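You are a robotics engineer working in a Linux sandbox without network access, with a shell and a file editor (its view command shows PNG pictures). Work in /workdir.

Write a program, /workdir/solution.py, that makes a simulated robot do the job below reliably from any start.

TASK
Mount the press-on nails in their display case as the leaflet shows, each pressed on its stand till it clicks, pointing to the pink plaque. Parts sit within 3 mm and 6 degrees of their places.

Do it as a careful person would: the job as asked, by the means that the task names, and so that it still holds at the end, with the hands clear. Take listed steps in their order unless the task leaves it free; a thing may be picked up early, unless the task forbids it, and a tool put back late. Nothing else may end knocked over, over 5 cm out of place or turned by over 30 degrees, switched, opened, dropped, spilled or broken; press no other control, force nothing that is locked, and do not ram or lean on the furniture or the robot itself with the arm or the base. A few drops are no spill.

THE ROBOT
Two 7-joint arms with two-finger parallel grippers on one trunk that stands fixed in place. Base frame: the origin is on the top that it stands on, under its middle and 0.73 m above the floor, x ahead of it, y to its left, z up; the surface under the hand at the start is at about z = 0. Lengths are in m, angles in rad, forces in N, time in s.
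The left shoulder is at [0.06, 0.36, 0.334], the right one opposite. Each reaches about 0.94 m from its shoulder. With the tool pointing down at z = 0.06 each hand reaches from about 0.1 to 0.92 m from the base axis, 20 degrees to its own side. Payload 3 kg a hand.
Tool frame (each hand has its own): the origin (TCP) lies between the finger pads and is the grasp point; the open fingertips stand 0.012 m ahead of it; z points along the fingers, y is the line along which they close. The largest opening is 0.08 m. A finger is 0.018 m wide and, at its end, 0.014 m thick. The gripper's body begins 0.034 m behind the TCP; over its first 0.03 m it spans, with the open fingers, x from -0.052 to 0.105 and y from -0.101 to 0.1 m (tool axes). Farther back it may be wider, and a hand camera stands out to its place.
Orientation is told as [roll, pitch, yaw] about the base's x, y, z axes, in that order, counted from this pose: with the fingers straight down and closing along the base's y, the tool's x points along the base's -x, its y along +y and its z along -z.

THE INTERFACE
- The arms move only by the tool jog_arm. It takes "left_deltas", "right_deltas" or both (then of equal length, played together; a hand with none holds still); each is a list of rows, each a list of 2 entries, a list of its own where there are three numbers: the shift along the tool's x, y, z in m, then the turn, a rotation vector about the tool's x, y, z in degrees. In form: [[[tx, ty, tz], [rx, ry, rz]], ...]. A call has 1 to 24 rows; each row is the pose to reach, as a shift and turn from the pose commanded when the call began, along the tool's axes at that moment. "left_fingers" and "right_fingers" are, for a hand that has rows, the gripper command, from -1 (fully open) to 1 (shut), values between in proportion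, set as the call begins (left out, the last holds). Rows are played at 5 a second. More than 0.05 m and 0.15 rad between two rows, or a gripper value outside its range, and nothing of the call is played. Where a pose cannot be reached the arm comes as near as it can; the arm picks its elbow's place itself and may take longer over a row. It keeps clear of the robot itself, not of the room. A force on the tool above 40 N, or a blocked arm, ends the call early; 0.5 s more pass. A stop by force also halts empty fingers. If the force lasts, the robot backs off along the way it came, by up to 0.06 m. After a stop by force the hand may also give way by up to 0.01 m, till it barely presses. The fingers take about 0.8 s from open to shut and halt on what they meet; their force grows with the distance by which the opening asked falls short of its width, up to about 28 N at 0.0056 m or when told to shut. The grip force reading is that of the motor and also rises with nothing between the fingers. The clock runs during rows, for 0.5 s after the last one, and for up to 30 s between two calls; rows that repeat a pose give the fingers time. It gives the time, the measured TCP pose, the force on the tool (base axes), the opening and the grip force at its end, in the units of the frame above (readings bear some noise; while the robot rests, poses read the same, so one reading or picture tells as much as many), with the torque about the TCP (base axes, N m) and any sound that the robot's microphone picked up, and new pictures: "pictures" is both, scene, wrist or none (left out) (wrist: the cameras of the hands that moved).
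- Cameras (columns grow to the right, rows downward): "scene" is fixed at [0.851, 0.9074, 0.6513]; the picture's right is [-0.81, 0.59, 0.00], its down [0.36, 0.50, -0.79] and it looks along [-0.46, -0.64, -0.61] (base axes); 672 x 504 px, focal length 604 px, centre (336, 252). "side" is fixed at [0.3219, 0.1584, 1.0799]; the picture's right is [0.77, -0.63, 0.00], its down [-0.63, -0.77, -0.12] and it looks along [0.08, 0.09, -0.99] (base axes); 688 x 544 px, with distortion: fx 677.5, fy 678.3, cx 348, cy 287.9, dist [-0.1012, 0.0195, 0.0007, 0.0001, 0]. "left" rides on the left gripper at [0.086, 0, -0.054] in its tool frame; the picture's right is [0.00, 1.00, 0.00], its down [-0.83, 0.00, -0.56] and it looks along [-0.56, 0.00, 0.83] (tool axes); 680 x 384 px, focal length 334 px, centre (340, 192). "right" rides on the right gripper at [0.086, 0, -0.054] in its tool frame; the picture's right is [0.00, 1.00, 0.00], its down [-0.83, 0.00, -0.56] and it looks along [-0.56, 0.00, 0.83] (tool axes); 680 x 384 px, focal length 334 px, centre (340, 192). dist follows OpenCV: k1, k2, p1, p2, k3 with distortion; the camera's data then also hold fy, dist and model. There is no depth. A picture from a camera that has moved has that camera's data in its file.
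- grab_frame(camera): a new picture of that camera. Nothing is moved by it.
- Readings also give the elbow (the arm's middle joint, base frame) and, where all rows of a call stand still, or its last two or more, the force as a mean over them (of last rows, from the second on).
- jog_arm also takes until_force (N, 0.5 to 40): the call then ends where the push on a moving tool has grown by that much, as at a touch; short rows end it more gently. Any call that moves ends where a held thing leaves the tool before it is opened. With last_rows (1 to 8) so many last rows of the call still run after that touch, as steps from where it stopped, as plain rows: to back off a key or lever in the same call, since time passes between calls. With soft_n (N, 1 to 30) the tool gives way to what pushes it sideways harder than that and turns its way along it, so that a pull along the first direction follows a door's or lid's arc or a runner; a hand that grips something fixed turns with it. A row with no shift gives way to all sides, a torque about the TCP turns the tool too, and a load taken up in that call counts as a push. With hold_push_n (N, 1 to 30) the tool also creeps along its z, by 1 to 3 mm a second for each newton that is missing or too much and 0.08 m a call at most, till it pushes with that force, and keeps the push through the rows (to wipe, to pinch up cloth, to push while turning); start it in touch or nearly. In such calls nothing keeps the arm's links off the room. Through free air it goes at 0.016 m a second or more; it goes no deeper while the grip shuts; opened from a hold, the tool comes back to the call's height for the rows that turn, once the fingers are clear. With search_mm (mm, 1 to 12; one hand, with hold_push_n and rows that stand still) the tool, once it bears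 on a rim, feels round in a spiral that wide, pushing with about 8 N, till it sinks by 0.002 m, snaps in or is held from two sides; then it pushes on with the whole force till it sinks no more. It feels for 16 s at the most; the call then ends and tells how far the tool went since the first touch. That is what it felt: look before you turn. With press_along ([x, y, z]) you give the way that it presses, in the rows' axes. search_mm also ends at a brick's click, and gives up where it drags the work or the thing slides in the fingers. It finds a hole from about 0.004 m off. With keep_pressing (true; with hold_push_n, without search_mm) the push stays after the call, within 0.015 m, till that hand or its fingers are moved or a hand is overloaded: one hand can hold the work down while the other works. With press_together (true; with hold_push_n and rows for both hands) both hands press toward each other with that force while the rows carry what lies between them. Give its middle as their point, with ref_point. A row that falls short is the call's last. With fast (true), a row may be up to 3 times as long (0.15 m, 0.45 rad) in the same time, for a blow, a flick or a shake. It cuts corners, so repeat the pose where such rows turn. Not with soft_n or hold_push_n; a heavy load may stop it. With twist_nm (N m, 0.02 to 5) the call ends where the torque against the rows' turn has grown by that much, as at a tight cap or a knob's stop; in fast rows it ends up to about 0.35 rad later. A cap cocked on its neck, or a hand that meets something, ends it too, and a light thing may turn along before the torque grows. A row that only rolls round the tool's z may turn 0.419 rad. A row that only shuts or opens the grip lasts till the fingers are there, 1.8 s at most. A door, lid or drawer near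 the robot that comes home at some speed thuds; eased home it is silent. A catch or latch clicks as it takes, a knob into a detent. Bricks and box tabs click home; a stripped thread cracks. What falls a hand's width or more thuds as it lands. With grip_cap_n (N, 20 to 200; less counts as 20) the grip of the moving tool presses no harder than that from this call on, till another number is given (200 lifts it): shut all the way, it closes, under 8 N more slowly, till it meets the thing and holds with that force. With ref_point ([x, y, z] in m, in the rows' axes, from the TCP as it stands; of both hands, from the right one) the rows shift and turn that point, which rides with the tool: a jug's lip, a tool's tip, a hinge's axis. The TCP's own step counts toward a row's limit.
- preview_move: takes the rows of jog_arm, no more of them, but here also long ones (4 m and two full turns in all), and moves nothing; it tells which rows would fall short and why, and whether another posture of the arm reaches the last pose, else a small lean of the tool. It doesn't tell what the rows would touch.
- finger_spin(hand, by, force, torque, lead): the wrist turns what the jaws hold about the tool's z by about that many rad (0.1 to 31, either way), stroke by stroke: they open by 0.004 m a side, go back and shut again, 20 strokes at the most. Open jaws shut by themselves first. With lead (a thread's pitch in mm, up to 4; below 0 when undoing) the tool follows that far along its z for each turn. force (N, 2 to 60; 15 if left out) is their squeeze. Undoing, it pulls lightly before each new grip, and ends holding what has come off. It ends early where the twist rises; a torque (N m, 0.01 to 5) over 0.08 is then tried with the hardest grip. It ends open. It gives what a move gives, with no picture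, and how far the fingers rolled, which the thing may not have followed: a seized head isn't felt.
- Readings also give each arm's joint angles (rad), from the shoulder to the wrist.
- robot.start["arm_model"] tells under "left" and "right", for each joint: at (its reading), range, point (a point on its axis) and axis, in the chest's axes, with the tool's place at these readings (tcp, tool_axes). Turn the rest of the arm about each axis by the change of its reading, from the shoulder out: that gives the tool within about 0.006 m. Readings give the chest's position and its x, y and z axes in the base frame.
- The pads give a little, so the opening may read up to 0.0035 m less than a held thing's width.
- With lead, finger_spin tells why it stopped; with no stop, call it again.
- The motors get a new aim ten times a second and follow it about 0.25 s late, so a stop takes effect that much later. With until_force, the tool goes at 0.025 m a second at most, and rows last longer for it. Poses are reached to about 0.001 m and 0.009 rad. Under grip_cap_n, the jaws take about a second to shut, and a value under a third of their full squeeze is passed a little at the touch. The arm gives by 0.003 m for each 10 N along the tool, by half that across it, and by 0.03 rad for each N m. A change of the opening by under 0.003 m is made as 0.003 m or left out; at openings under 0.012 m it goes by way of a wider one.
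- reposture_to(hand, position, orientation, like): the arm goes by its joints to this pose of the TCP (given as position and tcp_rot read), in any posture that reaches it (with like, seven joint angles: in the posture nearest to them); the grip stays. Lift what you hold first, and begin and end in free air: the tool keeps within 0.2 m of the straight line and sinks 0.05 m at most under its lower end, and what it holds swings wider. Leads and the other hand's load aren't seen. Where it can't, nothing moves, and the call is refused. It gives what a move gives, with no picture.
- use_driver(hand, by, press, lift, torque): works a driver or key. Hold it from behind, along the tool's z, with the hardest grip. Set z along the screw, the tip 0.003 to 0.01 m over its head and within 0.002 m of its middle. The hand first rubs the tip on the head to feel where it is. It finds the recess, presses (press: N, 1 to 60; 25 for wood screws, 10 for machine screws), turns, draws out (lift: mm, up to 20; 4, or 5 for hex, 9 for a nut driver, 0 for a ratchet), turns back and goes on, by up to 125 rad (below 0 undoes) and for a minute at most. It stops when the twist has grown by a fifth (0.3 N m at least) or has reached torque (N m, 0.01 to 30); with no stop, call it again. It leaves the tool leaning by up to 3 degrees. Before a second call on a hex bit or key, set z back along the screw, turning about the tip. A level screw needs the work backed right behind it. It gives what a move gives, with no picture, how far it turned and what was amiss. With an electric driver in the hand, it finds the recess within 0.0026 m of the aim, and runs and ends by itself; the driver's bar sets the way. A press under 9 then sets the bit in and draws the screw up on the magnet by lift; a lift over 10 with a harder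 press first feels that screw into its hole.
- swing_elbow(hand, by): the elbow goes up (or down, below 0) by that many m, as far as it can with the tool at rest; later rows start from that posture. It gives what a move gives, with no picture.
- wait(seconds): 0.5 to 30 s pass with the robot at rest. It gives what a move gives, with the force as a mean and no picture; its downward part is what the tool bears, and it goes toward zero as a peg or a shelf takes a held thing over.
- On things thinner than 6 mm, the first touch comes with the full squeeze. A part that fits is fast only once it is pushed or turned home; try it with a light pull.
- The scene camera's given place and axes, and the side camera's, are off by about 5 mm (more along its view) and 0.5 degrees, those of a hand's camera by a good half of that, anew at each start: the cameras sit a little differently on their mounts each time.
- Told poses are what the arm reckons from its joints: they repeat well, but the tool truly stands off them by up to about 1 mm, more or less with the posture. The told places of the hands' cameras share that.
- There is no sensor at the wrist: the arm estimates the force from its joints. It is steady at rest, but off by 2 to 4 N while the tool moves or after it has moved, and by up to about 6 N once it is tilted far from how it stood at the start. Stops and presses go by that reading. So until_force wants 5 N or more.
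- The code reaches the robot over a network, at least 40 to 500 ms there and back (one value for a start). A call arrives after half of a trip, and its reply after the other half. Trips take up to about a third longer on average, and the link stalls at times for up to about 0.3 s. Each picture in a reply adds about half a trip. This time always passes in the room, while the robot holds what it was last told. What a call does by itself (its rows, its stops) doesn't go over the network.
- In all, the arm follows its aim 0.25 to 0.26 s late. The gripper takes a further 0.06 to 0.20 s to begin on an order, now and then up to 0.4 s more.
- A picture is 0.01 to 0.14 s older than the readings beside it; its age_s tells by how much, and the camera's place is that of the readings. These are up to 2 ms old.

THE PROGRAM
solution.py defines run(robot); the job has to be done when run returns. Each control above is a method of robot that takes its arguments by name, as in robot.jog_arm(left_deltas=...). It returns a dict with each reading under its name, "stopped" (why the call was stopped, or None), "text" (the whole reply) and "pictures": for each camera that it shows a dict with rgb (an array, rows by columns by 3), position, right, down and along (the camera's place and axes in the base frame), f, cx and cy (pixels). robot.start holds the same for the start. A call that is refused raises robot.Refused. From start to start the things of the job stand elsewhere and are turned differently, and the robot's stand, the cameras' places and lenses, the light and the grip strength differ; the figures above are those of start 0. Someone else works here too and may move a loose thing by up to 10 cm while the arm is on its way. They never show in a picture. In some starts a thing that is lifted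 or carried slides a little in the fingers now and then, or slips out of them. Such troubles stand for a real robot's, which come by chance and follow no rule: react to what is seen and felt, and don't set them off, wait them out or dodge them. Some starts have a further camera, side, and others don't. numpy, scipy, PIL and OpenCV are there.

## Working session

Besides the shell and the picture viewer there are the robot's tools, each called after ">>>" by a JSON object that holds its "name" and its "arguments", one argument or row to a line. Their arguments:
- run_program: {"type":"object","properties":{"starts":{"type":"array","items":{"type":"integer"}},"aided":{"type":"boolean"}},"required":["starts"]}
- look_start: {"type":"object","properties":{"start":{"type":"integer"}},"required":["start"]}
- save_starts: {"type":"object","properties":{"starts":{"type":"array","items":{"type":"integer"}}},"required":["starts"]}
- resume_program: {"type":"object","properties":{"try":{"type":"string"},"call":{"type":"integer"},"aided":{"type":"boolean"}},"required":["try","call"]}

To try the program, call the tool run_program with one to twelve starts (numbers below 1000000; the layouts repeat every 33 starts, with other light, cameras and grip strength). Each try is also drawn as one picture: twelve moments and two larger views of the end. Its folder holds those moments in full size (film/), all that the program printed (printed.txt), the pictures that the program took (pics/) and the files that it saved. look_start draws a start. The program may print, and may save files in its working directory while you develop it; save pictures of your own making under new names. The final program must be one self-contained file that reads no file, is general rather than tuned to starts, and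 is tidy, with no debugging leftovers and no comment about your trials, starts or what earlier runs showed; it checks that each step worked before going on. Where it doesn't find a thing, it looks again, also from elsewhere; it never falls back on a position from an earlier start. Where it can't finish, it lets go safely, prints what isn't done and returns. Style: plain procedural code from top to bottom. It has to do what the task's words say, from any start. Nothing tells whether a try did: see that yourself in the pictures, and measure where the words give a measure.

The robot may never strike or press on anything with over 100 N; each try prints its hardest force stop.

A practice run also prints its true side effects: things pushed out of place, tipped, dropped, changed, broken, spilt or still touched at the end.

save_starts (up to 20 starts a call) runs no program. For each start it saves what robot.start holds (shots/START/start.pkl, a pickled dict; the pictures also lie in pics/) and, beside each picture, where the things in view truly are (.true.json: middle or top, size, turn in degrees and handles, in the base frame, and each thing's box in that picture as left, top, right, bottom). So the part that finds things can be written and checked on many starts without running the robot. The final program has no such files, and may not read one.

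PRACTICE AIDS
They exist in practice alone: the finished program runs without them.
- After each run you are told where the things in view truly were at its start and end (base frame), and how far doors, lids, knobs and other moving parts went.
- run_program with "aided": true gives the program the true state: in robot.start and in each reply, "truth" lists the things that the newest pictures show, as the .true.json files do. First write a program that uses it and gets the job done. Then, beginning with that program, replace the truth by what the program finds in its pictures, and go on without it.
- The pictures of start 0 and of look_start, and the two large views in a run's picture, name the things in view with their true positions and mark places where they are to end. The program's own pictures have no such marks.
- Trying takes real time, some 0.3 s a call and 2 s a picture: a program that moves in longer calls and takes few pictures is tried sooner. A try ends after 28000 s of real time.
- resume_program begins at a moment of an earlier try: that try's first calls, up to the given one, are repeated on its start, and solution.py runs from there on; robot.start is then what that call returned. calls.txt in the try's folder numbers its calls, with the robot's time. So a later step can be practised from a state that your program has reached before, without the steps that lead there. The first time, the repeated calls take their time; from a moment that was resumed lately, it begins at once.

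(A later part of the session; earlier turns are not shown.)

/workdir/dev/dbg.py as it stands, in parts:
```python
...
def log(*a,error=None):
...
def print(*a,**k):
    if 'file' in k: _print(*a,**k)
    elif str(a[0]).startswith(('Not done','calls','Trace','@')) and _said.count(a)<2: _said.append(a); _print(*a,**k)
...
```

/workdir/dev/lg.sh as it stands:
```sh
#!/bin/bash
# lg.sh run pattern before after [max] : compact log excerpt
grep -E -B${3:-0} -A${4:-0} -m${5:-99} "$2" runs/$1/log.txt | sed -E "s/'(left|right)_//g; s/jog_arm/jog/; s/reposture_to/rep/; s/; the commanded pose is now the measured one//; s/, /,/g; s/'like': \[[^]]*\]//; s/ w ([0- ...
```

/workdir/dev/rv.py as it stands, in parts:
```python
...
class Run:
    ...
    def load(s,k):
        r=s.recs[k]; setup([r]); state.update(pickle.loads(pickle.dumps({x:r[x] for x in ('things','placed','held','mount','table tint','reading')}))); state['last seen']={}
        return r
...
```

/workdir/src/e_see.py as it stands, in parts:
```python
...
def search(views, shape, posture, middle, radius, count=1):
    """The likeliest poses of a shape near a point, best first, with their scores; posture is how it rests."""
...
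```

```bash
cd /workdir; cat > dev/ps2.py <<'E'
import re,sys,glob,math
rows=[]
for run in sys.argv[1:]:
  for f in sorted(glob.glob(f'/workdir/runs/{run}_start*/log.txt')):
    L=open(f).read().split('\n'); plan=None; done=True
    for i,l in enumerate(L):
        if l.startswith('# plan '): plan=l.split()
        if l.startswith('# confirm') and plan and l.split()[2]==plan[2]: conf=l
        if l.startswith('# before grip'): bg=l
        if l.startswith('# after grip'): ag=l; z=re.search(r'-> \S+ \[[^,]*,[^,]*, ([^\]]*)\]',L[i-1]).group(1); c0=conf; done=plan[2] not in('red','blue','white','purple','green'); F=re.search(r'F (\[[^\]]*\])',L[i-1]).group(1); F0=re.search(r'F (\[[^\]]*\])',L[i-3]); 
        if l.startswith('# in hand') and not done:
            done=True
            T=re.search(r'true tilt (\d+)',l); T0=re.search(r'true tilt (\d+)',c0)
            if T and T0 and float(z)>0.025:
                rows.append((int(T.group(1)),f.split('/')[3],plan[2][:3],plan[3][0],plan[-1],'rest',T0.group(1),re.search(r'\[(.*)\]',bg).group(1).replace(' deg','').replace(' mm',';'),'|',re.search(r'\[(.*)\]',ag).group(1).replace(' deg','').replace(' mm',';'),ag.split()[-1]))
rows.sort(reverse=True)
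for r in rows[:45]: print(*r)
import numpy as np
T=np.array([r[0] for r in rows]); ya=np.array([abs(float(r[9].split()[1])) for r in rows]); yb=np.array([abs(float(r[7].split()[1])) for r in rows]); lean=np.array([abs(float(r[4])) for r in rows])
for lo,hi in((0,1),(2,2),(3,4),(5,9),(10,99)):
    m=(T>=lo)&(T<=hi); print(lo,hi,m.sum(),ya[m].mean().round(2),yb[m].mean().round(2),lean[m].mean().round(2))
E
python3 dev/ps2.py 038 033 030 | head -60; python3 - <<'E'
import pickle
v=pickle.load(open('/workdir/runs/038_start2/views.pkl','rb'))
print([t for t in v[50]['truth'] if 'blue' in t['name']])
E
```

```text
20 033_start9 whi r 0.30 rest 0 0.0 -0.1 0.1; -0.2 0.1 0.0 | 0.1 -0.1 0.1; -0.2 0.1 0.0 0.0139
18 033_start3 red r 0.45 rest 0 -0.3 0.2 -0.2; -0.1 -0.1 -0.1 | -0.2 0.2 -0.0; -0.1 -0.1 -0.1 0.0159
17 033_start4 red r -0.15 rest 0 -0.0 -0.2 0.3; 0.2 -0.1 -0.3 | -0.1 -0.3 0.3; 0.2 -0.0 0.2 0.0153
16 038_start9 whi r 0.45 rest 0 -0.4 -0.1 -0.3; 0.1 -0.0 0.1 | -0.4 -0.1 -0.3; 0.1 -0.0 0.1 0.0142
8 038_start7 pur l -0.15 rest 2 -0.4 -0.2 -0.2; -0.1 -0.1 -0.0 | -0.2 -0.2 -0.1; 0.1 0.2 -0.0 0.0124
8 038_start2 blu r 0.45 rest 1 0.4 -0.1 0.2; 0.2 0.3 0.0 | 0.1 0.6 -0.2; -0.3 0.1 -0.2 0.0129
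8 038_start10 whi r -0.00 rest 0 -0.3 -0.2 0.3; -0.1 0.1 0.2 | -0.3 -0.2 0.3; -0.1 0.1 0.2 0.0132
7 038_start8 whi r 0.15 rest 4 0.1 -0.1 0.4; -0.1 0.2 -0.1 | 0.1 -0.1 0.3; -0.1 0.2 -0.1 0.0134
7 038_start8 pur r 0.30 rest 4 0.0 -0.2 0.4; -0.1 -0.1 -0.0 | 0.0 -0.2 0.4; -0.1 -0.1 -0.0 0.0126
6 033_start12 whi l -0.00 rest 1 -0.3 -0.0 0.2; 0.1 0.2 -0.2 | -0.3 -0.0 0.2; 0.1 0.2 -0.2 0.0133
5 038_start9 gre r 0.30 rest 0 0.5 0.2 0.1; -0.2 0.1 -0.0 | 0.5 0.1 -0.1; -0.2 0.1 -0.0 0.0119
5 038_start8 blu r 0.15 rest 4 -0.3 0.1 0.1; -0.0 0.0 -0.1 | -0.4 0.1 0.1; -0.0 0.1 -0.1 0.0126
4 038_start9 pur r 0.30 rest 0 0.2 0.0 -0.3; 0.2 0.0 -0.2 | 0.2 -0.1 -0.2; 0.0 0.0 0.3 0.0129
4 038_start7 blu l 0.15 rest 1 0.4 0.0 -0.1; 0.1 -0.0 -0.0 | 0.4 0.0 -0.1; 0.1 -0.0 -0.0 0.0124
4 038_start1 whi r -0.00 rest 0 -0.1 -0.5 0.1; 0.2 -0.0 0.3 | -0.1 -0.5 0.0; 0.2 -0.0 0.3 0.0134
4 033_start9 blu r 0.45 rest 0 0.3 0.0 0.1; 0.4 0.3 -0.2 | 0.3 0.0 0.1; 0.4 0.3 -0.2 0.0129
4 033_start6 pur r -0.00 rest 2 -0.2 -0.2 -0.1; 0.1 -0.1 0.0 | -0.2 -0.4 -0.1; -0.4 -0.1 -0.0 0.0124
3 038_start6 blu r -0.00 rest 0 0.0 -0.1 -0.0; -0.0 0.2 0.1 | 0.0 -0.1 -0.0; -0.0 0.2 0.1 0.0124
3 038_start3 red r 0.45 rest 0 0.7 0.1 0.0; 0.2 -0.1 -0.1 | 0.7 -0.0 0.0; 0.2 -0.1 -0.1 0.0159
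3 038_start15 pur r -0.00 rest 0 0.0 0.1 0.1; 0.0 -0.1 0.1 | -0.1 0.2 0.1; 0.0 -0.1 0.1 0.0124
3 038_start15 gre r -0.00 rest 0 -0.1 0.0 0.2; 0.2 -0.1 -0.2 | -0.2 -0.1 0.1; 0.2 -0.1 -0.2 0.0115
3 038_start10 gre r -0.00 rest 0 -0.4 0.2 -0.0; 0.1 0.1 0.1 | -0.4 0.2 0.1; 0.1 0.1 0.1 0.0114
3 033_start9 red r 0.45 rest 0 0.6 0.1 -0.1; 0.2 -0.3 0.1 | 0.6 0.1 -0.1; 0.2 -0.3 0.1 0.0158
3 033_start10 whi r -0.00 rest 0 0.2 0.0 0.6; 0.0 -0.1 0.4 | 0.3 0.1 0.6; 0.0 -0.1 0.4 0.0132
3 033_start1 gre r -0.00 rest 0 -0.2 0.0 -0.3; -0.2 -0.1 -0.1 | 0.1 0.4 -0.1; 0.3 -0.2 -0.1 0.0118
3 033_start0 gre r -0.00 rest 1 -0.5 -0.2 0.3; -0.3 0.0 -0.2 | -0.4 -0.1 0.3; -0.3 0.0 -0.2 0.0116
3 030_start29 whi r -0.00 rest 0 0.2 -0.2 0.5; 0.0 -0.1 0.3 | 0.2 -0.2 0.4; -0.0 -0.1 -0.2 0.0132
3 030_start29 red r 0.15 rest 0 0.3 -0.2 -0.0; 0.1 0.1 0.2 | 0.3 -0.2 -0.0; 0.2 0.1 -0.3 0.0153
3 030_start11 gre r 0.45 rest 0 -0.2 0.2 0.1; -0.2 0.0 0.2 | -0.2 0.2 0.1; -0.2 0.0 0.2 0.0121
3 030_start11 blu r 0.30 rest 0 -0.1 0.1 0.1; 0.0 0.1 -0.0 | -0.2 0.0 -0.0; 0.0 0.1 -0.0 0.0127
2 038_start9 red r 0.45 rest 0 -0.3 0.1 -0.0; 0.0 0.1 0.2 | -0.3 0.2 -0.0; 0.3 0.1 -0.3 0.0158
2 038_start9 blu r 0.45 rest 0 -0.2 -0.0 -0.2; 0.2 0.0 0.1 | -0.2 0.1 -0.2; -0.1 -0.2 -0.1 0.0129
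2 038_start6 whi r -0.00 rest 0 -0.1 -0.2 -0.0; -0.1 -0.1 -0.0 | -0.1 -0.3 0.1; -0.1 -0.1 -0.0 0.0136
2 038_start6 pur r -0.00 rest 2 -0.1 0.2 0.1; 0.0 0.1 -0.1 | -0.1 0.2 0.1; 0.0 0.1 -0.1 0.0124
2 038_start3 gre l -0.00 rest 0 -0.2 -0.1 0.4; -0.1 0.0 0.1 | -0.2 -0.1 0.4; -0.1 0.0 0.1 0.0115
2 038_start15 blu r 0.45 rest 0 -0.4 0.1 -0.6; -0.2 0.1 -0.4 | -0.4 0.1 -0.5; -0.2 0.1 -0.4 0.013
2 038_start14 pur l 0.15 rest 2 -0.8 -0.2 -0.2; 0.1 -0.0 0.1 | -0.8 -0.2 -0.2; 0.0 -0.0 0.2 0.0126
2 038_start14 blu r -0.00 rest 1 -0.2 -0.2 -0.3; -0.1 -0.2 0.1 | -0.2 -0.2 -0.3; -0.1 -0.2 0.1 0.0126
2 038_start10 blu l 0.30 rest 0 -0.0 0.1 0.0; -0.1 -0.2 -0.2 | 0.0 -0.0 0.0; -0.1 -0.2 -0.2 0.0125
2 038_start1 red r -0.00 rest 0 -0.4 -0.1 0.2; 0.1 -0.1 -0.2 | -0.4 -0.1 0.2; 0.1 -0.1 -0.2 0.0154
2 038_start1 gre r -0.00 rest 0 -0.1 -0.1 -0.0; 0.1 -0.1 -0.0 | -0.1 -0.1 0.1; 0.1 -0.1 -0.0 0.0115
2 038_start1 blu r -0.00 rest 0 -0.6 0.1 -0.1; -0.0 -0.1 0.3 | -0.6 0.1 -0.1; -0.0 -0.1 0.3 0.0126
2 033_start2 blu r 0.30 rest 0 0.2 0.2 -0.1; -0.2 -0.3 0.2 | 0.2 0.2 -0.1; -0.2 -0.3 0.2 0.0125
2 033_start12 pur l -0.00 rest 2 -0.1 -0.2 -0.2; -0.0 0.1 -0.2 | 0.0 -0.2 -0.3; -0.0 0.1 -0.2 0.0124
2 033_start12 gre l -0.00 rest 0 -0.2 -0.2 -0.5; 0.1 -0.0 0.2 | -0.2 -0.2 -0.5; 0.1 -0.0 0.2 0.0116
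0 1 35 0.12 0.11 0.09
2 2 25 0.13 0.12 0.13
3 4 18 0.16 0.12 0.15
5 9 8 0.19 0.14 0.19
10 99 4 0.18 0.15 0.34
[{'name': 'blue nail tip', 'centre': [0.251, -0.218, 0.085], 'size': [0.015, 0.028, 0.006], 'yaw': 147.0, 'tilt': 7, 'foot_top_z': [0.081, 0.089]}]
```

```bash
cd /workdir; for s in 15 9 7 8; do echo "== $s"; grep -B42 "didn't click" runs/038_start$s/log.txt | grep -E -B1 "^# press|didn't|in hand" | grep -v "^--" | python3 -c "
import sys,re
w=''
for l in sys.stdin:
    m=re.search(r' w (\S+)',l)
    if m: w=m.group(1)
    elif l.startswith('#'): print(l.strip()[:170],w if 'press' in l else '')
"; done | head -90
```

```text
== 15
# in hand white agreement 0.54 0.06 moved [-0.0 0.0 -0.0 mm -0.1 -0.0 0.2 deg] | err 0.7 0.9 -0.6 yaw -1 tilt 0 true tilt 5 
# in hand white agreement 0.49 0.07 moved [-0.0 -0.0 -0.0 mm -0.0 0.0 0.5 deg] | err 0.0 0.8 -0.5 yaw -1 tilt 0 true tilt 5 
# press [0.2 -0.3 1.6 mm 0.2 -0.0 0.2 deg] [-1.6, -2.7, 2.0] False 0.0134
# press [-0.3 -0.2 1.4 mm 0.3 -0.0 0.1 deg] [-2.5, -2.0, 5.4] False 0.0134
# press [-0.5 -0.0 1.2 mm 0.2 -0.1 0.1 deg] [-2.8, -0.8, 9.0] False 0.0134
# press [-0.6 -0.1 0.8 mm 0.2 -0.2 0.2 deg] [-2.2, -0.9, 11.6] False 0.0134
# press [-1.3 -0.1 0.9 mm 0.2 -0.3 0.2 deg] [-2.4, 0.2, 15.8] False 0.0134
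# press [-1.3 0.1 0.8 mm 0.2 -0.4 0.1 deg] [-3.1, -0.2, 19.4] False 0.0134
# press [-1.2 0.1 0.4 mm 0.2 -0.5 0.1 deg] [-2.2, -1.0, 22.6] False 0.0135
# press [-1.4 -0.0 0.0 mm 0.2 -0.5 0.1 deg] [-2.6, -0.5, 24.0] False 0.0134
# press [-1.7 -0.3 -5.2 mm 0.2 -0.5 0.2 deg] [-0.9, -3.0, 19.5] False 0.0138
# press [-1.7 -0.3 -5.2 mm 0.2 -0.6 0.1 deg] [-3.0, -1.9, 22.8] False 0.0137
# press [-1.9 -0.2 -5.4 mm 0.2 -0.6 0.1 deg] [-5.0, 1.8, 29.0] False 0.0137
# press [-2.8 -0.1 -6.4 mm 0.1 -0.7 0.1 deg] [-3.7, 0.6, 30.8] False 0.0142
# TROUBLE white nail the white nail didn't click 
== 9
# in hand green agreement 0.64 0.67 moved [-0.1 0.7 -0.1 mm 0.5 -0.0 -0.5 deg] | err 0.1 0.7 -0.2 yaw -1 tilt 1 true tilt 5 
# in hand green agreement 0.45 0.51 moved [-0.0 0.7 -0.6 mm 0.3 -0.0 -0.6 deg] | err 0.2 0.1 -1.5 yaw -0 tilt 0 true tilt 5 
# press [1.1 0.3 0.0 mm 0.0 -0.1 -0.0 deg] [-1.1, -1.2, 6.2] False 0.0119
# press [1.0 0.5 -0.3 mm -0.1 -0.1 -0.0 deg] [-1.1, -0.5, 10.8] False 0.0119
# press [0.9 0.6 -0.9 mm -0.1 -0.0 -0.0 deg] [-0.4, -0.2, 10.7] False 0.0119
# press [1.7 -0.1 -2.3 mm -0.2 0.1 -0.0 deg] [-0.7, 0.3, 20.6] False 0.0119
# press [2.6 0.1 -2.4 mm -0.2 0.1 -0.0 deg] [0.6, 2.9, 22.5] False 0.0119
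# press [2.6 0.2 -3.8 mm -0.1 0.2 0.1 deg] [-0.1, 4.1, 26.1] False 0.0122
# press [2.9 -0.2 -6.4 mm -0.1 -0.0 0.1 deg] [1.1, 4.4, 24.2] False 0.0119
# press [3.9 0.4 -6.6 mm -0.1 -0.0 0.1 deg] [1.6, 5.6, 29.9] False 0.0119
# press [3.6 0.2 -7.4 mm -0.1 -0.1 0.1 deg] [0.4, 6.8, 35.0] False 0.0122
# TROUBLE green nail the green nail didn't click 
== 7
# in hand purple agreement 0.00 0.00 moved [0.0 0.0 0.0 mm 0.0 0.0 0.0 deg] | err 0.5 0.6 1.2 yaw 0 tilt 0 true tilt 8 
# in hand purple agreement 0.17 0.19 moved [0.1 -0.0 -0.2 mm 0.1 -0.0 0.5 deg] | err 0.8 0.6 1.3 yaw 1 tilt 0 true tilt 8 
# press [-0.0 -0.3 2.9 mm -0.1 -0.0 -0.1 deg] [0.6, -0.2, 5.1] False 0.0124
# press [-0.5 0.4 2.7 mm -0.1 -0.0 -0.1 deg] [-0.3, 0.7, 9.6] False 0.0124
# press [-0.5 0.2 2.0 mm -0.1 -0.2 -0.2 deg] [0.2, 0.9, 13.9] False 0.0124
# press [-0.8 0.2 1.4 mm -0.1 -0.2 -0.2 deg] [0.4, 1.6, 17.6] False 0.0124
# press [-1.7 0.3 -0.2 mm -0.1 -0.2 -0.2 deg] [0.8, 1.8, 19.9] False 0.0124
# press [-2.0 0.3 -0.5 mm -0.1 -0.4 -0.2 deg] [3.3, -0.5, 22.1] False 0.0124
# press [-2.0 0.3 -1.3 mm -0.1 -0.5 -0.2 deg] [4.2, -2.0, 25.6] False 0.0129
# press [-0.8 -0.6 -6.1 mm -0.2 -0.4 -0.1 deg] [4.2, -3.0, 18.7] False 0.0136
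# TROUBLE purple nail the purple nail didn't click 
# in hand purple agreement 0.28 0.00 moved [0.0 0.1 0.1 mm -0.3 -0.0 -0.2 deg] | err 0.4 0.7 -0.3 yaw -1 tilt 0 true tilt 0 
# in hand purple agreement 0.46 0.44 moved [0.0 0.1 0.1 mm -0.4 0.0 1.5 deg] | err 0.7 0.5 -0.2 yaw 1 tilt 0 true tilt 1 
# press [0.5 0.5 1.0 mm -0.0 0.1 -0.1 deg] [0.1, -0.9, 2.8] False 0.0124
# press [0.3 0.4 0.9 mm -0.1 0.1 -0.1 deg] [-0.5, -0.4, 6.9] False 0.0124
# press [0.4 0.6 0.8 mm -0.2 0.1 -0.1 deg] [-0.9, -1.3, 11.2] False 0.0124
# press [0.3 0.8 0.5 mm -0.3 0.2 -0.1 deg] [-1.0, -0.4, 15.1] False 0.0124
# press [0.3 1.2 -1.0 mm -0.4 0.2 -0.1 deg] [-1.1, -1.0, 17.1] False 0.0124
# press [0.6 1.1 -2.3 mm -0.4 0.2 -0.1 deg] [-0.7, -0.8, 18.3] False 0.0124
# press [0.3 0.5 -3.5 mm -0.6 0.2 -0.1 deg] [-1.8, -1.1, 21.4] False 0.0124
# press [-0.2 0.6 -3.8 mm -0.6 0.2 -0.1 deg] [-1.5, -3.0, 25.0] False 0.0126
# press [-0.1 0.6 -4.2 mm -0.7 0.2 -0.2 deg] [-0.8, -3.3, 29.1] False 0.0126
# press [-0.3 -0.2 -8.6 mm -0.5 0.2 -0.1 deg] [1.1, 2.8, 4.8] False 0.0122
# press [-0.1 -0.6 -9.3 mm -0.4 0.1 -0.1 deg] [-3.2, -4.0, 5.5] False 0.0078
# TROUBLE purple nail the purple nail didn't click 
== 8
# in hand purple agreement 0.43 0.35 moved [-0.1 -0.2 0.8 mm -0.1 0.0 -1.0 deg] | err -0.6 0.8 0.5 yaw -1 tilt 0 true tilt 7 
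# in hand purple agreement 0.44 0.32 moved [-0.2 -0.0 0.4 mm -0.1 0.0 -1.7 deg] | err -0.2 0.4 -0.5 yaw -2 tilt 0 true tilt 7 
# press [-0.3 0.0 1.1 mm 0.0 -0.1 -0.0 deg] [1.1, 1.0, 7.3] False 0.0126
# press [0.1 0.2 1.0 mm -0.1 -0.1 -0.0 deg] [0.5, 1.3, 12.5] False 0.0126
# press [1.2 0.2 0.8 mm -0.1 0.0 -0.0 deg] [-0.1, 1.3, 16.8] False 0.0126
# press [1.0 -0.3 -0.0 mm 0.0 0.1 0.1 deg] [0.6, 1.3, 21.7] False 0.0126
# press [1.5 -0.1 -0.8 mm -0.0 0.1 0.1 deg] [-1.7, 3.2, 26.2] False 0.0126
# press [2.2 0.0 -1.6 mm -0.0 0.2 0.1 deg] [1.7, 2.3, 29.1] False 0.0128
# press [2.8 0.6 -4.3 mm 0.0 0.2 0.1 deg] [2.3, 3.9, 19.9] False 0.0136
# press [2.3 -0.0 -8.5 mm 0.0 0.3 -0.0 deg] [2.9, 2.5, 23.6] False 0.0104
# TROUBLE purple nail the purple nail didn't click 
# in hand purple agreement 0.59 0.59 moved [-0.0 -0.1 -0.1 mm 0.2 0.0 0.3 deg] | err -0.7 -0.8 0.5 yaw -1 tilt 0 true tilt 7 
# in hand purple agreement 0.65 0.65 moved [-0.0 -0.1 -0.1 mm 0.1 0.0 0.1 deg] | err -0.2 -0.9 0.0 yaw -1 tilt 0 true tilt 7 
# press [0.5 -0.2 2.0 mm 0.3 -0.3 -0.4 deg] [-0.9, -0.1, 5.4] False 0.0126
# press [0.0 0.3 1.2 mm 0.4 -0.3 -0.3 deg] [-1.7, 0.0, 8.4] False 0.0126
# press [0.2 -0.9 1.3 mm 0.5 -0.1 -0.3 deg] [-1.6, 1.2, 13.2] False 0.0126
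# press [0.2 -0.4 0.7 mm 0.6 -0.1 -0.3 deg] [-2.1, 1.6, 17.0] False 0.0126
# press [0.2 -0.5 -1.8 mm 0.4 -0.1 -0.3 deg] [-3.2, 1.9, 16.8] False 0.0116
# TROUBLE purple nail the purple nail didn't click 
```

```bash
cd /workdir; W=200 dev/lg.sh 038_start5 "red slipped" 12 6 1; echo; W=200 dev/lg.sh 038_start4 "place for the blue" 4 3 1; grep -n -E "^# (plan|make|found|hand over|meeting|TROUBLE|carry|after grip)" runs/038_start4/log.txt | awk -F: '$1>600' | cut -c1-170 | head -50
```

```text
166 jog r {(5,[[0.0006,-0.0005,0.07],[0.0022,0.0157,-2.0283]]),'until_force': 12} -> 313.9 [0.1963,0.0531,0.0506] [0.004,-0.002,2.009] F [-0.6,0.4,1.6] w 0.0259 []
167 picture 42 right
# fits red ['0.87','0.55']
# confirm red agreement 0.85 moved [-0.0 -0.1 -0.2 mm 0.1 0.0 0.1 deg] | err 0.4 -0.0 -0.1 yaw 0 tilt 0 true tilt 0
168 jog r {(6,[[-0.0001,-0.0,0.0202],[0.0058,0.0518,-0.0556]]),'until_force': 12} -> 316.0 [0.1963,0.0531,0.0305] [0.004,-0.002,2.009] F [-1.6,0.8,2.8] w 0.0259 []
# before grip [-0.1 0.0 -0.4 mm 0.2 0.2 0.1 deg]
169 jog r {(2,[[0.0,0.0,0.0],[0.0,0.0,0.0]]),fingers': 1.0} -> 317.1 [0.1963,0.053,0.0304] [0.004,-0.002,2.009] F [-1.7,0.7,2.9] w 0.0155 []
# after grip [-0.2 0.0 -0.5 mm 0.2 0.2 0.1 deg] 0.0155
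170 jog r {(4,[[0.0,-0.0,-0.012],[0.0,0.0,0.0]])} -> 318.5 [0.1964,0.0534,0.0427] [0.004,-0.002,2.009] F [-0.5,0.3,-0.9] w 0.0155 []
171 jog r {(5,[[0.0001,-0.0,-0.078],[0.0,0.0,0.0]])} -> 320.1 [0.196,0.0532,0.1203] [0.004,-0.002,2.009] F [-0.7,-1.0,-0.4] w 0.0155 []
# carry cost 0.3
172 rep r {'position': [0.275,0.237,0.148],} -> 324.2 [0.2755,0.2376,0.1478] [0.01,0.0,-0.595] F [-0.7,-1.1,0.3] w 0.0015 []
# TROUBLE red nail the red slipped out of the fingers
173 jog l {(2,[[0.0,0.0,0.0],[0.0,0.0,0.0]]),fingers': -1.0} -> 325.8 [0.1926,0.8372,0.2897] [-0.005,0.007,0.499] F [0.2,0.7,-0.7] w 0.0799 []
174 rep r {'position': [0.245,0.07,0.135],} -> 327.6 [0.2457,0.0696,0.1355] [-0.164,0.22,-0.347] F [-0.6,1.6,0.4] w 0.0015 []
175 rep r {'position': [0.324,-0.32,0.331],} -> 330.8 [0.3242,-0.3203,0.3306] [0.005,0.007,0.752] F [-0.1,1.7,0.7] w 0.0015 []
176 rep l {'position': [0.36,0.279,0.207],} -> 333.9 [0.3594,0.2784,0.2069] [-0.002,0.59,0.0] F [0.3,-0.9,0.0] w 0.0799 []
177 picture 43 left
178 rep l {'position': [0.275,0.194,0.207],} -> 335.4 [0.2749,0.1938,0.2072] [0.001,0.588,0.002] F [-0.4,-0.4,-0.1] w 0.0799 []

# after grip [0.5 0.1 -0.5 mm -0.0 -0.0 -0.2 deg] 0.0132
334 jog r {(4,[[0.0052,0.0,-0.0108],[0.0,0.0,0.0]])} -> 697.8 [0.082,0.101,0.0428] [-0.002,0.45,0.004] F [2.1,-0.6,0.6] w 0.0132 []
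335 jog r {(5,[[0.0338,0.0001,-0.0703],[0.0,0.0,0.0]])} -> 699.7 [0.0819,0.101,0.1208] [0.0,0.449,0.012] F [0.8,-0.4,1.7] w 0.0132 []
# carry cost inf
# TROUBLE blue nail the place for the blue is out of reach
# carry cost 0.0
336 rep r {'position': [0.327,-0.081,0.093],} -> 702.3 [0.3274,-0.0816,0.0929] [0.0,0.45,1.052] F [1.5,-0.5,1.3] w 0.0132 []
337 jog r {(5,[[-0.0283,0.0001,0.0585],[0.0,-0.0,0.0]]),'until_force': 12} -> 705.9 [0.3277,-0.0815,0.0284] [0.0,0.45,1.052] F [1.4,-0.9,0.9] w 0.0132 []
603:# plan blue right cost 3.7 lean 0.45
617:# after grip [0.5 0.1 -0.5 mm -0.0 -0.0 -0.2 deg] 0.0132
620:# carry cost inf
621:# TROUBLE blue nail the place for the blue is out of reach
622:# carry cost 0.0
639:# found blue | err 0.8 0.2 -0.0 yaw -2 tilt 180 true tilt 180
651:# plan blue left cost 0.0 lean -0.00
665:# after grip [0.5 0.3 -0.4 mm -0.2 0.2 -0.3 deg] 0.0122
668:# meeting cost 2.6
678:# hand over [-0.2 -0.5 0.1 mm -0.2 0.1 -0.0 deg] 0.0274
681:# carry cost 0.0
699:# found blue | err 0.3 0.4 0.2 yaw -1 tilt 0 true tilt 1
711:# make way blue 6.3 -> 3.2 cover
712:# plan cover left cost 0.1 lean -0.00
725:# after grip [0.3 0.2 0.2 mm -0.1 0.2 -0.2 deg] 0.054
728:# carry cost 0.0
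742:# found cover | err -1.0 -0.3 -0.5 yaw 0 tilt 0 true tilt 0
754:# plan blue right cost 2.1 lean -0.30
770:# after grip [0.2 0.1 0.6 mm -0.1 0.0 -0.1 deg] 0.0
772:# TROUBLE blue nail the fingers didn't get the blue
782:# found blue | err 0.6 -0.8 -0.1 yaw 1 tilt 0 true tilt 1
789:# found blue | err 0.3 -0.1 0.0 yaw 0 tilt 0 true tilt 1
801:# make way blue inf -> 30.0 None
802:# plan blue right cost 1.2 lean -0.00
818:# after grip [0.3 0.5 -1.1 mm 0.2 -0.2 0.2 deg] 0.0243
821:# carry cost 0.0
851:# found blue | err -416.5 224.1 -319.0 yaw -86 tilt 180 true tilt 2
860:# TROUBLE blue nail the left hand fell short: out of reach
861:# TROUBLE blue nail there is no clear way for the left arm
884:# found blue | err -418.5 398.9 -319.0 yaw 51 tilt 180 true tilt 1
892:# TROUBLE blue nail can't find the blue
943:# TROUBLE blue nail can't find the blue
952:# TROUBLE blue nail there is no clear way for the left arm
```

```bash
cd /workdir
grep -n -E "^# (plan|make|found|hand over|meeting|TROUBLE|after grip)" runs/038_start8/log.txt | awk -F: '$1>70 && $1<330' | cut -c1-130 | head -40; W=170 dev/lg.sh 038_start8 "stand 3 slipped" 1 0 4;  W=230 dev/lg.sh 038_start7 "stand in hole 4 the" 4 0 4
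```

```text
92:# after grip [-0.6 0.3 0.2 mm -0.1 -0.0 -0.2 deg] 0.011
95:# TROUBLE stand in hole 1 the stand 3 slipped out of the fingers
105:# found stand 3 | err -1.2 2.0 -2.2 yaw 0 tilt 104 true tilt 103
106:# make way stand 3 inf -> 30.0 None
107:# plan stand 3 left cost 2.4 lean -0.00
124:# after grip [-0.7 0.1 0.7 mm 0.1 0.1 -0.1 deg] 0.0206
145:# found stand 3 | err 1.1 1.7 -1.6 yaw 0 tilt 102 true tilt 103
146:# plan stand 3 right cost 3.7 lean -0.30
160:# after grip [-0.6 -0.8 0.4 mm 0.2 -0.6 -0.2 deg] 0.0104
173:# TROUBLE stand in hole 1 the stand 3 slipped out of the fingers
184:# found stand 3 | err 0.9 1.8 -1.2 yaw 0 tilt 101 true tilt 103
185:# make way stand 3 inf -> 4.3 stand 3
186:# plan stand 3 right cost 1.2 lean 0.30
199:# after grip [-1.0 -0.2 2.3 mm -0.1 0.2 -0.1 deg] 0.0108
206:# TROUBLE stand in hole 1 the stand 3 slipped out of the fingers
215:# found stand 3 | err 1.3 -1.0 -1.7 yaw 0 tilt 103 true tilt 103
222:# found stand 3 | err 0.1 0.0 -1.1 yaw 0 tilt 103 true tilt 103
223:# plan stand 3 right cost 2.1 lean -0.42
237:# after grip [-0.4 0.4 -0.1 mm -0.1 0.1 -0.2 deg] 0.0108
240:# TROUBLE stand in hole 1 the stand 3 slipped out of the fingers
249:# found stand 3 | err -2.5 1.5 -2.1 yaw 0 tilt 103 true tilt 103
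256:# found stand 3 | err -1.9 1.0 -1.6 yaw 0 tilt 103 true tilt 103
257:# plan stand 3 right cost 4.5 lean -0.42
271:# after grip [0.4 0.0 -0.5 mm -0.1 -0.2 0.2 deg] 0.0108
289:# found stand 3 | err -0.6 -0.6 1.1 yaw 0 tilt 0 true tilt 0
290:# plan stand 0 right cost 1.1 lean 0.25
303:# after grip [0.3 -0.3 -0.0 mm 0.1 -0.1 0.0 deg] 0.011
43 jog l {(5,[[-0.0,-0.0,-0.078],[0.0,0.0,0.0]])} -> 81.3 [0.2734,-0.3022,0.1148] [-0.002,0.0,-2.883] F [0.9,0.2,2.4] w 0.0 ['heard: thud','stopped in row 5 (left hand): 
# TROUBLE stand in hole 1 the stand 3 slipped out of the fingers
--
97 jog r {(23,[[-0.0281,-0.0004,0.0153],[0.0,0.0,0.0]]),'until_force': 6} -> 197.0 [0.3832,-0.4803,0.0373] [0.033,1.07,-2.618] F [-0.3,-1.2,-1.6] w 0.0 ['stopped in row 1
# TROUBLE stand in hole 1 the stand 3 slipped out of the fingers
--
117 jog r {(5,[[-0.0189,0.0001,0.0622],[-0.0,-0.0,0.0]]),'until_force': 12} -> 247.6 [0.3464,0.074,0.0435] [-0.002,0.297,-0.459] F [-0.2,-0.4,1.2] w 0.0 ['stopped in row 
# TROUBLE stand in hole 1 the stand 3 slipped out of the fingers
--
137 jog r {(5,[[-0.0318,-0.0,-0.0712],[0.0,0.0,0.0]])} -> 278.8 [0.4038,0.0455,0.1059] [0.0,-0.421,2.679] F [-1.4,0.8,0.8] w 0.0 ['stopped in row 5 (right hand): the held
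# TROUBLE stand in hole 1 the stand 3 slipped out of the fingers
109 jog r {(5,[[0.0035,0.0001,0.0138],[0.0264,0.0389,0.0302]]),'until_force': 8} -> 193.1 [0.2991,0.1432,0.0513] [0.0,-0.248,1.047] F [-0.8,-0.5,3.4] w 0.0106 ["stopped in row 5 (right hand): the force on the tool changed by as mu
110 jog r {(6,[[0.0007,0.0001,0.0019],[0.0125,0.0029,-0.0821]])} -> 194.9 [0.2991,0.1432,0.0512] [0.0,-0.25,1.047] F [-1.3,-3.4,6.4] w 0.0106 []
111 jog r {(5,[[0.0007,0.0001,0.0019],[0.0124,0.0945,-0.0821]])} -> 196.6 [0.299,0.1432,0.0512] [0.0,-0.25,1.047] F [-2.2,-4.5,10.2] w 0.0106 []
112 jog r {(5,[[0.0006,0.0,0.0019],[0.0124,0.0945,-0.0821]])} -> 198.3 [0.2987,0.1432,0.051] [0.0,-0.253,1.049] F [-3.0,-4.4,14.0] w 0.0106 []
# TROUBLE stand in hole 4 the right hand fell short: out of reach
--
# in hand stand 3 agreement 0.02 0.17 moved [0.0 -0.0 -6.5 mm -0.0 0.0 0.0 deg] | err 0.4 -0.6 7.7 yaw 0 tilt 0 true tilt 0
# fits base ['0.80']
# confirm base agreement 0.71 moved [0.1 0.0 0.1 mm -0.0 0.1 0.0 deg] | err 1.1 0.1 6.4 yaw 0 tilt 0 true tilt 0
118 jog r {(5,[[0.0036,-0.0001,0.0139],[-0.0495,-0.0413,-0.015]]),'until_force': 8} -> 208.3 [0.298,0.1442,0.0568] [0.0,-0.248,0.264] F [-1.4,-1.4,1.0] w 0.0106 ["stopped in row 4 (right hand): the force on the tool changed by as 
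# TROUBLE stand in hole 4 the right hand fell short: stopped in row 4 (right hand): the force on the tool changed by as much as was asked; the commanded pose now lies on the row's line,as far along as the tool got
--
# in hand stand 3 agreement 0.07 0.14 moved [-0.0 -0.0 -5.3 mm -0.0 -0.0 -0.0 deg] | err 0.5 -0.7 8.0 yaw 0 tilt 0 true tilt 0
# fits base ['0.75']
# confirm base agreement 0.77 moved [0.2 -0.1 -0.1 mm 0.0 0.1 -0.0 deg] | err 1.3 -0.0 6.5 yaw 0 tilt 0 true tilt 0
128 jog r {(6,[[0.0038,0.0,0.0141],[-0.006,-0.0556,0.0097]]),'until_force': 8} -> 224.3 [0.2984,0.1442,0.057] [0.004,-0.248,0.524] F [-0.7,0.4,-0.3] w 0.0106 ["stopped in row 5 (right hand): the force on the tool changed by as muc
# TROUBLE stand in hole 4 the right hand fell short: stopped in row 5 (right hand): the force on the tool changed by as much as was asked; the commanded pose now lies on the row's line,as far along as the tool got
--
# fits cover ['0.63','0.35','0.35']
# found cover | err 0.9 0.1 -0.4 yaw -180 tilt 0 true tilt 0
# carry cost 0.0
134 rep r {'position': [0.383,0.029,0.113],} -> 236.6 [0.3915,0.0431,0.1226] [-0.009,-0.148,2.829] F [-0.9,-1.3,-0.8] w 0.0 ['stopped (right hand): the held thing left the tool']
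# TROUBLE stand in hole 4 the stand 3 slipped out of the fingers
```

```bash
cd /workdir; for s in 1 14 9 3 6 10 15; do echo == $s; grep -E "^# (placed cover|lowered|confirm cover|in hand cover|TROUBLE cover|confirm base|plan cover)" runs/038_start$s/log.txt | tac | awk '/plan cover/{n++} {print} n>='$([ $s = 3 ] && echo 4 || echo 1)'{exit}' | tac | grep -v "confirm base.*XX" | cut -c1-150 | sed -e 's/ mm / /; s/ deg//; s/agreement //; s/true tilt/T/' | ( [ $s = 3 ] && head -40 || grep -E -B1 "placed cover" | head -4 ); done
```

```text
== 1
== 14
# confirm base 0.25 moved [0.3 0.3 0.0 -0.0 0.0 0.0] | err -0.8 0.1 6.1 yaw -0 tilt 0 T 0
# placed cover 0.03 [0.4 -0.1 0.0 0.0 -0.0 0.1] | err -0.7 0.2 -0.4 yaw 180 tilt 0 T 0
# confirm base 0.25 moved [0.4 -1.0 0.4 -0.1 -0.0 -0.0] | err 0.2 -0.3 6.6 yaw -0 tilt 0 T 0
# placed cover 0.10 [3.4 -0.3 0.1 -0.0 -0.1 0.1] | err 0.3 -0.2 0.1 yaw 180 tilt 0 T 0
== 9
# confirm base 0.23 moved [0.2 -0.3 -0.0 0.0 -0.0 -0.0] | err -0.8 -1.3 6.1 yaw -0 tilt 0 T 0
# placed cover 0.17 [0.7 -0.2 0.0 0.0 0.0 0.1] | err -0.9 -0.3 -0.4 yaw -0 tilt 0 T 0
# confirm base 0.19 moved [-0.1 0.6 -0.1 0.0 0.0 0.0] | err -0.5 -0.8 6.1 yaw -0 tilt 0 T 0
# placed cover 0.12 [1.9 -0.3 0.0 0.0 -0.0 0.2] | err -0.5 0.2 -0.4 yaw -0 tilt 0 T 0
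== 3
# plan cover left cost 2.9 lean -0.45
# confirm cover 0.59 moved [-3.7 2.2 -0.1 0.0 0.0 -0.3] | err 1.8 -1.7 -0.2 yaw -0 tilt 0 T 0
# confirm cover 0.27 moved [0.1 -0.0 -0.0 0.0 -0.0 -0.0] | err 1.7 -1.7 -0.2 yaw -0 tilt 0 T 0
# TROUBLE cover the cover isn't where it was
# confirm base 0.71 moved [-0.6 0.7 -0.2 -0.0 -0.0 0.0] | err -1.3 -1.1 6.0 yaw 0 tilt 0 T 0
# plan cover left cost 2.9 lean -0.45
# confirm cover 0.61 moved [-1.4 1.8 -0.0 -0.0 0.0 -0.6] | err 2.0 -1.6 -0.1 yaw -0 tilt 0 T 0
# confirm cover 0.37 moved [-0.1 0.2 -0.0 0.0 0.0 -0.3] | err 1.9 -1.8 -0.1 yaw -0 tilt 0 T 0
# in hand cover 0.77 0.78 moved [0.7 0.2 0.1 -0.0 -0.3 0.2] | err 1.4 2.0 -0.4 yaw 0 tilt 0 T 0
# confirm base 0.42 moved [-0.5 -0.1 -0.4 0.0 -0.0 0.3] | err -1.5 -1.6 5.6 yaw 0 tilt 0 T 0
# in hand cover 0.86 0.86 moved [1.4 0.2 0.1 0.0 -0.1 0.1] | err 1.2 0.8 0.2 yaw 0 tilt 0 T 0
# confirm base 0.46 moved [-0.0 -0.1 0.2 -0.0 0.0 -0.1] | err -1.4 -1.6 5.8 yaw 0 tilt 0 T 0
# lowered None [2.4 -0.4 6.0 -0.1 -0.0 0.1]
# lowered 0 [3.3 -1.1 7.0 -0.1 0.3 0.1]
# lowered 3 [3.1 1.0 6.8 0.1 -0.2 -0.0]
# lowered 1.5 [2.6 -0.5 7.3 -0.1 -0.5 0.5]
# lowered 4.5 [4.2 -0.2 6.9 -0.4 -0.6 0.1]
# lowered 0.75 [1.7 -0.5 7.6 0.1 -0.0 0.2]
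# lowered 3.75 [4.9 -0.2 5.7 0.1 0.1 0.2]
# lowered 2.25 [2.6 0.6 7.0 -0.2 -0.0 0.2]
# lowered 5.25 [3.0 -1.6 6.8 -0.3 -0.2 0.2]
# TROUBLE cover the cover doesn't go in
# in hand cover 0.82 0.80 moved [0.5 0.1 0.6 -0.0 -0.2 0.1] | err 1.3 2.8 -0.2 yaw 1 tilt 0 T 0
# confirm base 0.43 moved [-0.2 -0.1 -0.2 -0.0 0.0 -0.0] | err -0.4 -1.9 5.6 yaw 0 tilt 0 T 0
# in hand cover 0.86 0.86 moved [0.3 0.1 0.5 -0.0 -0.3 0.1] | err 1.7 2.4 -0.8 yaw 1 tilt 0 T 0
# confirm base 0.42 moved [-0.4 -0.0 -0.4 -0.0 0.0 0.0] | err -0.5 -2.2 5.2 yaw 0 tilt 0 T 0
# lowered None [3.7 0.2 7.8 0.3 0.2 0.1]
# lowered 0 [2.7 -1.3 7.5 -0.3 0.1 -0.0]
# lowered 3 [4.1 1.0 6.8 0.2 0.1 -0.3]
# lowered 1.5 [1.9 0.7 7.8 -0.2 -0.1 -0.3]
# lowered 4.5 [4.8 -0.6 6.7 -0.3 -0.2 0.4]
# lowered 0.75 [2.3 -0.7 7.3 0.0 -0.0 0.2]
# lowered 3.75 [4.1 0.7 6.5 0.2 -0.1 0.2]
# lowered 2.25 [2.7 1.3 7.4 -0.2 0.3 -0.3]
# lowered 5.25 [4.0 -0.7 6.6 0.1 0.1 0.2]
# TROUBLE cover the cover doesn't go in
# confirm base 0.69 moved [2.0 0.1 0.2 -0.0 0.0 -0.1] | err 0.1 -0.4 5.4 yaw 0 tilt 0 T 0
# confirm base 0.66 moved [-0.7 -0.1 0.6 -0.0 0.0 -0.1] | err -0.1 -1.1 6.0 yaw 0 tilt 0 T 0
# plan cover left cost 2.7 lean -0.45
# confirm cover 0.76 moved [-2.3 2.7 -0.1 0.0 0.0 -0.4] | err 0.1 -0.7 -0.4 yaw 0 tilt 0 T 0
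== 6
# confirm base 0.33 moved [0.2 -0.3 0.1 -0.0 -0.0 -0.2] | err -0.4 -0.7 6.4 yaw -1 tilt 0 T 0
# placed cover 0.47 [-0.1 -0.2 0.1 0.0 -0.0 0.2] | err 0.8 -0.8 -0.1 yaw -1 tilt 0 T 0
== 10
# confirm base 0.26 moved [-0.3 0.4 0.3 0.0 -0.0 -0.0] | err -0.0 0.6 5.9 yaw 0 tilt 0 T 0
# placed cover 0.27 [-2.5 -0.6 -0.0 -0.0 0.1 0.2] | err 0.1 0.5 -0.6 yaw -1 tilt 0 T 0
== 15
# confirm base 0.31 moved [0.2 -0.3 0.1 -0.0 -0.0 -0.1] | err 1.2 0.1 7.2 yaw 0 tilt 0 T 0
# placed cover 0.25 [-0.7 -0.0 0.0 0.0 -0.0 0.1] | err 1.3 0.2 0.7 yaw -1 tilt 0 T 0
```

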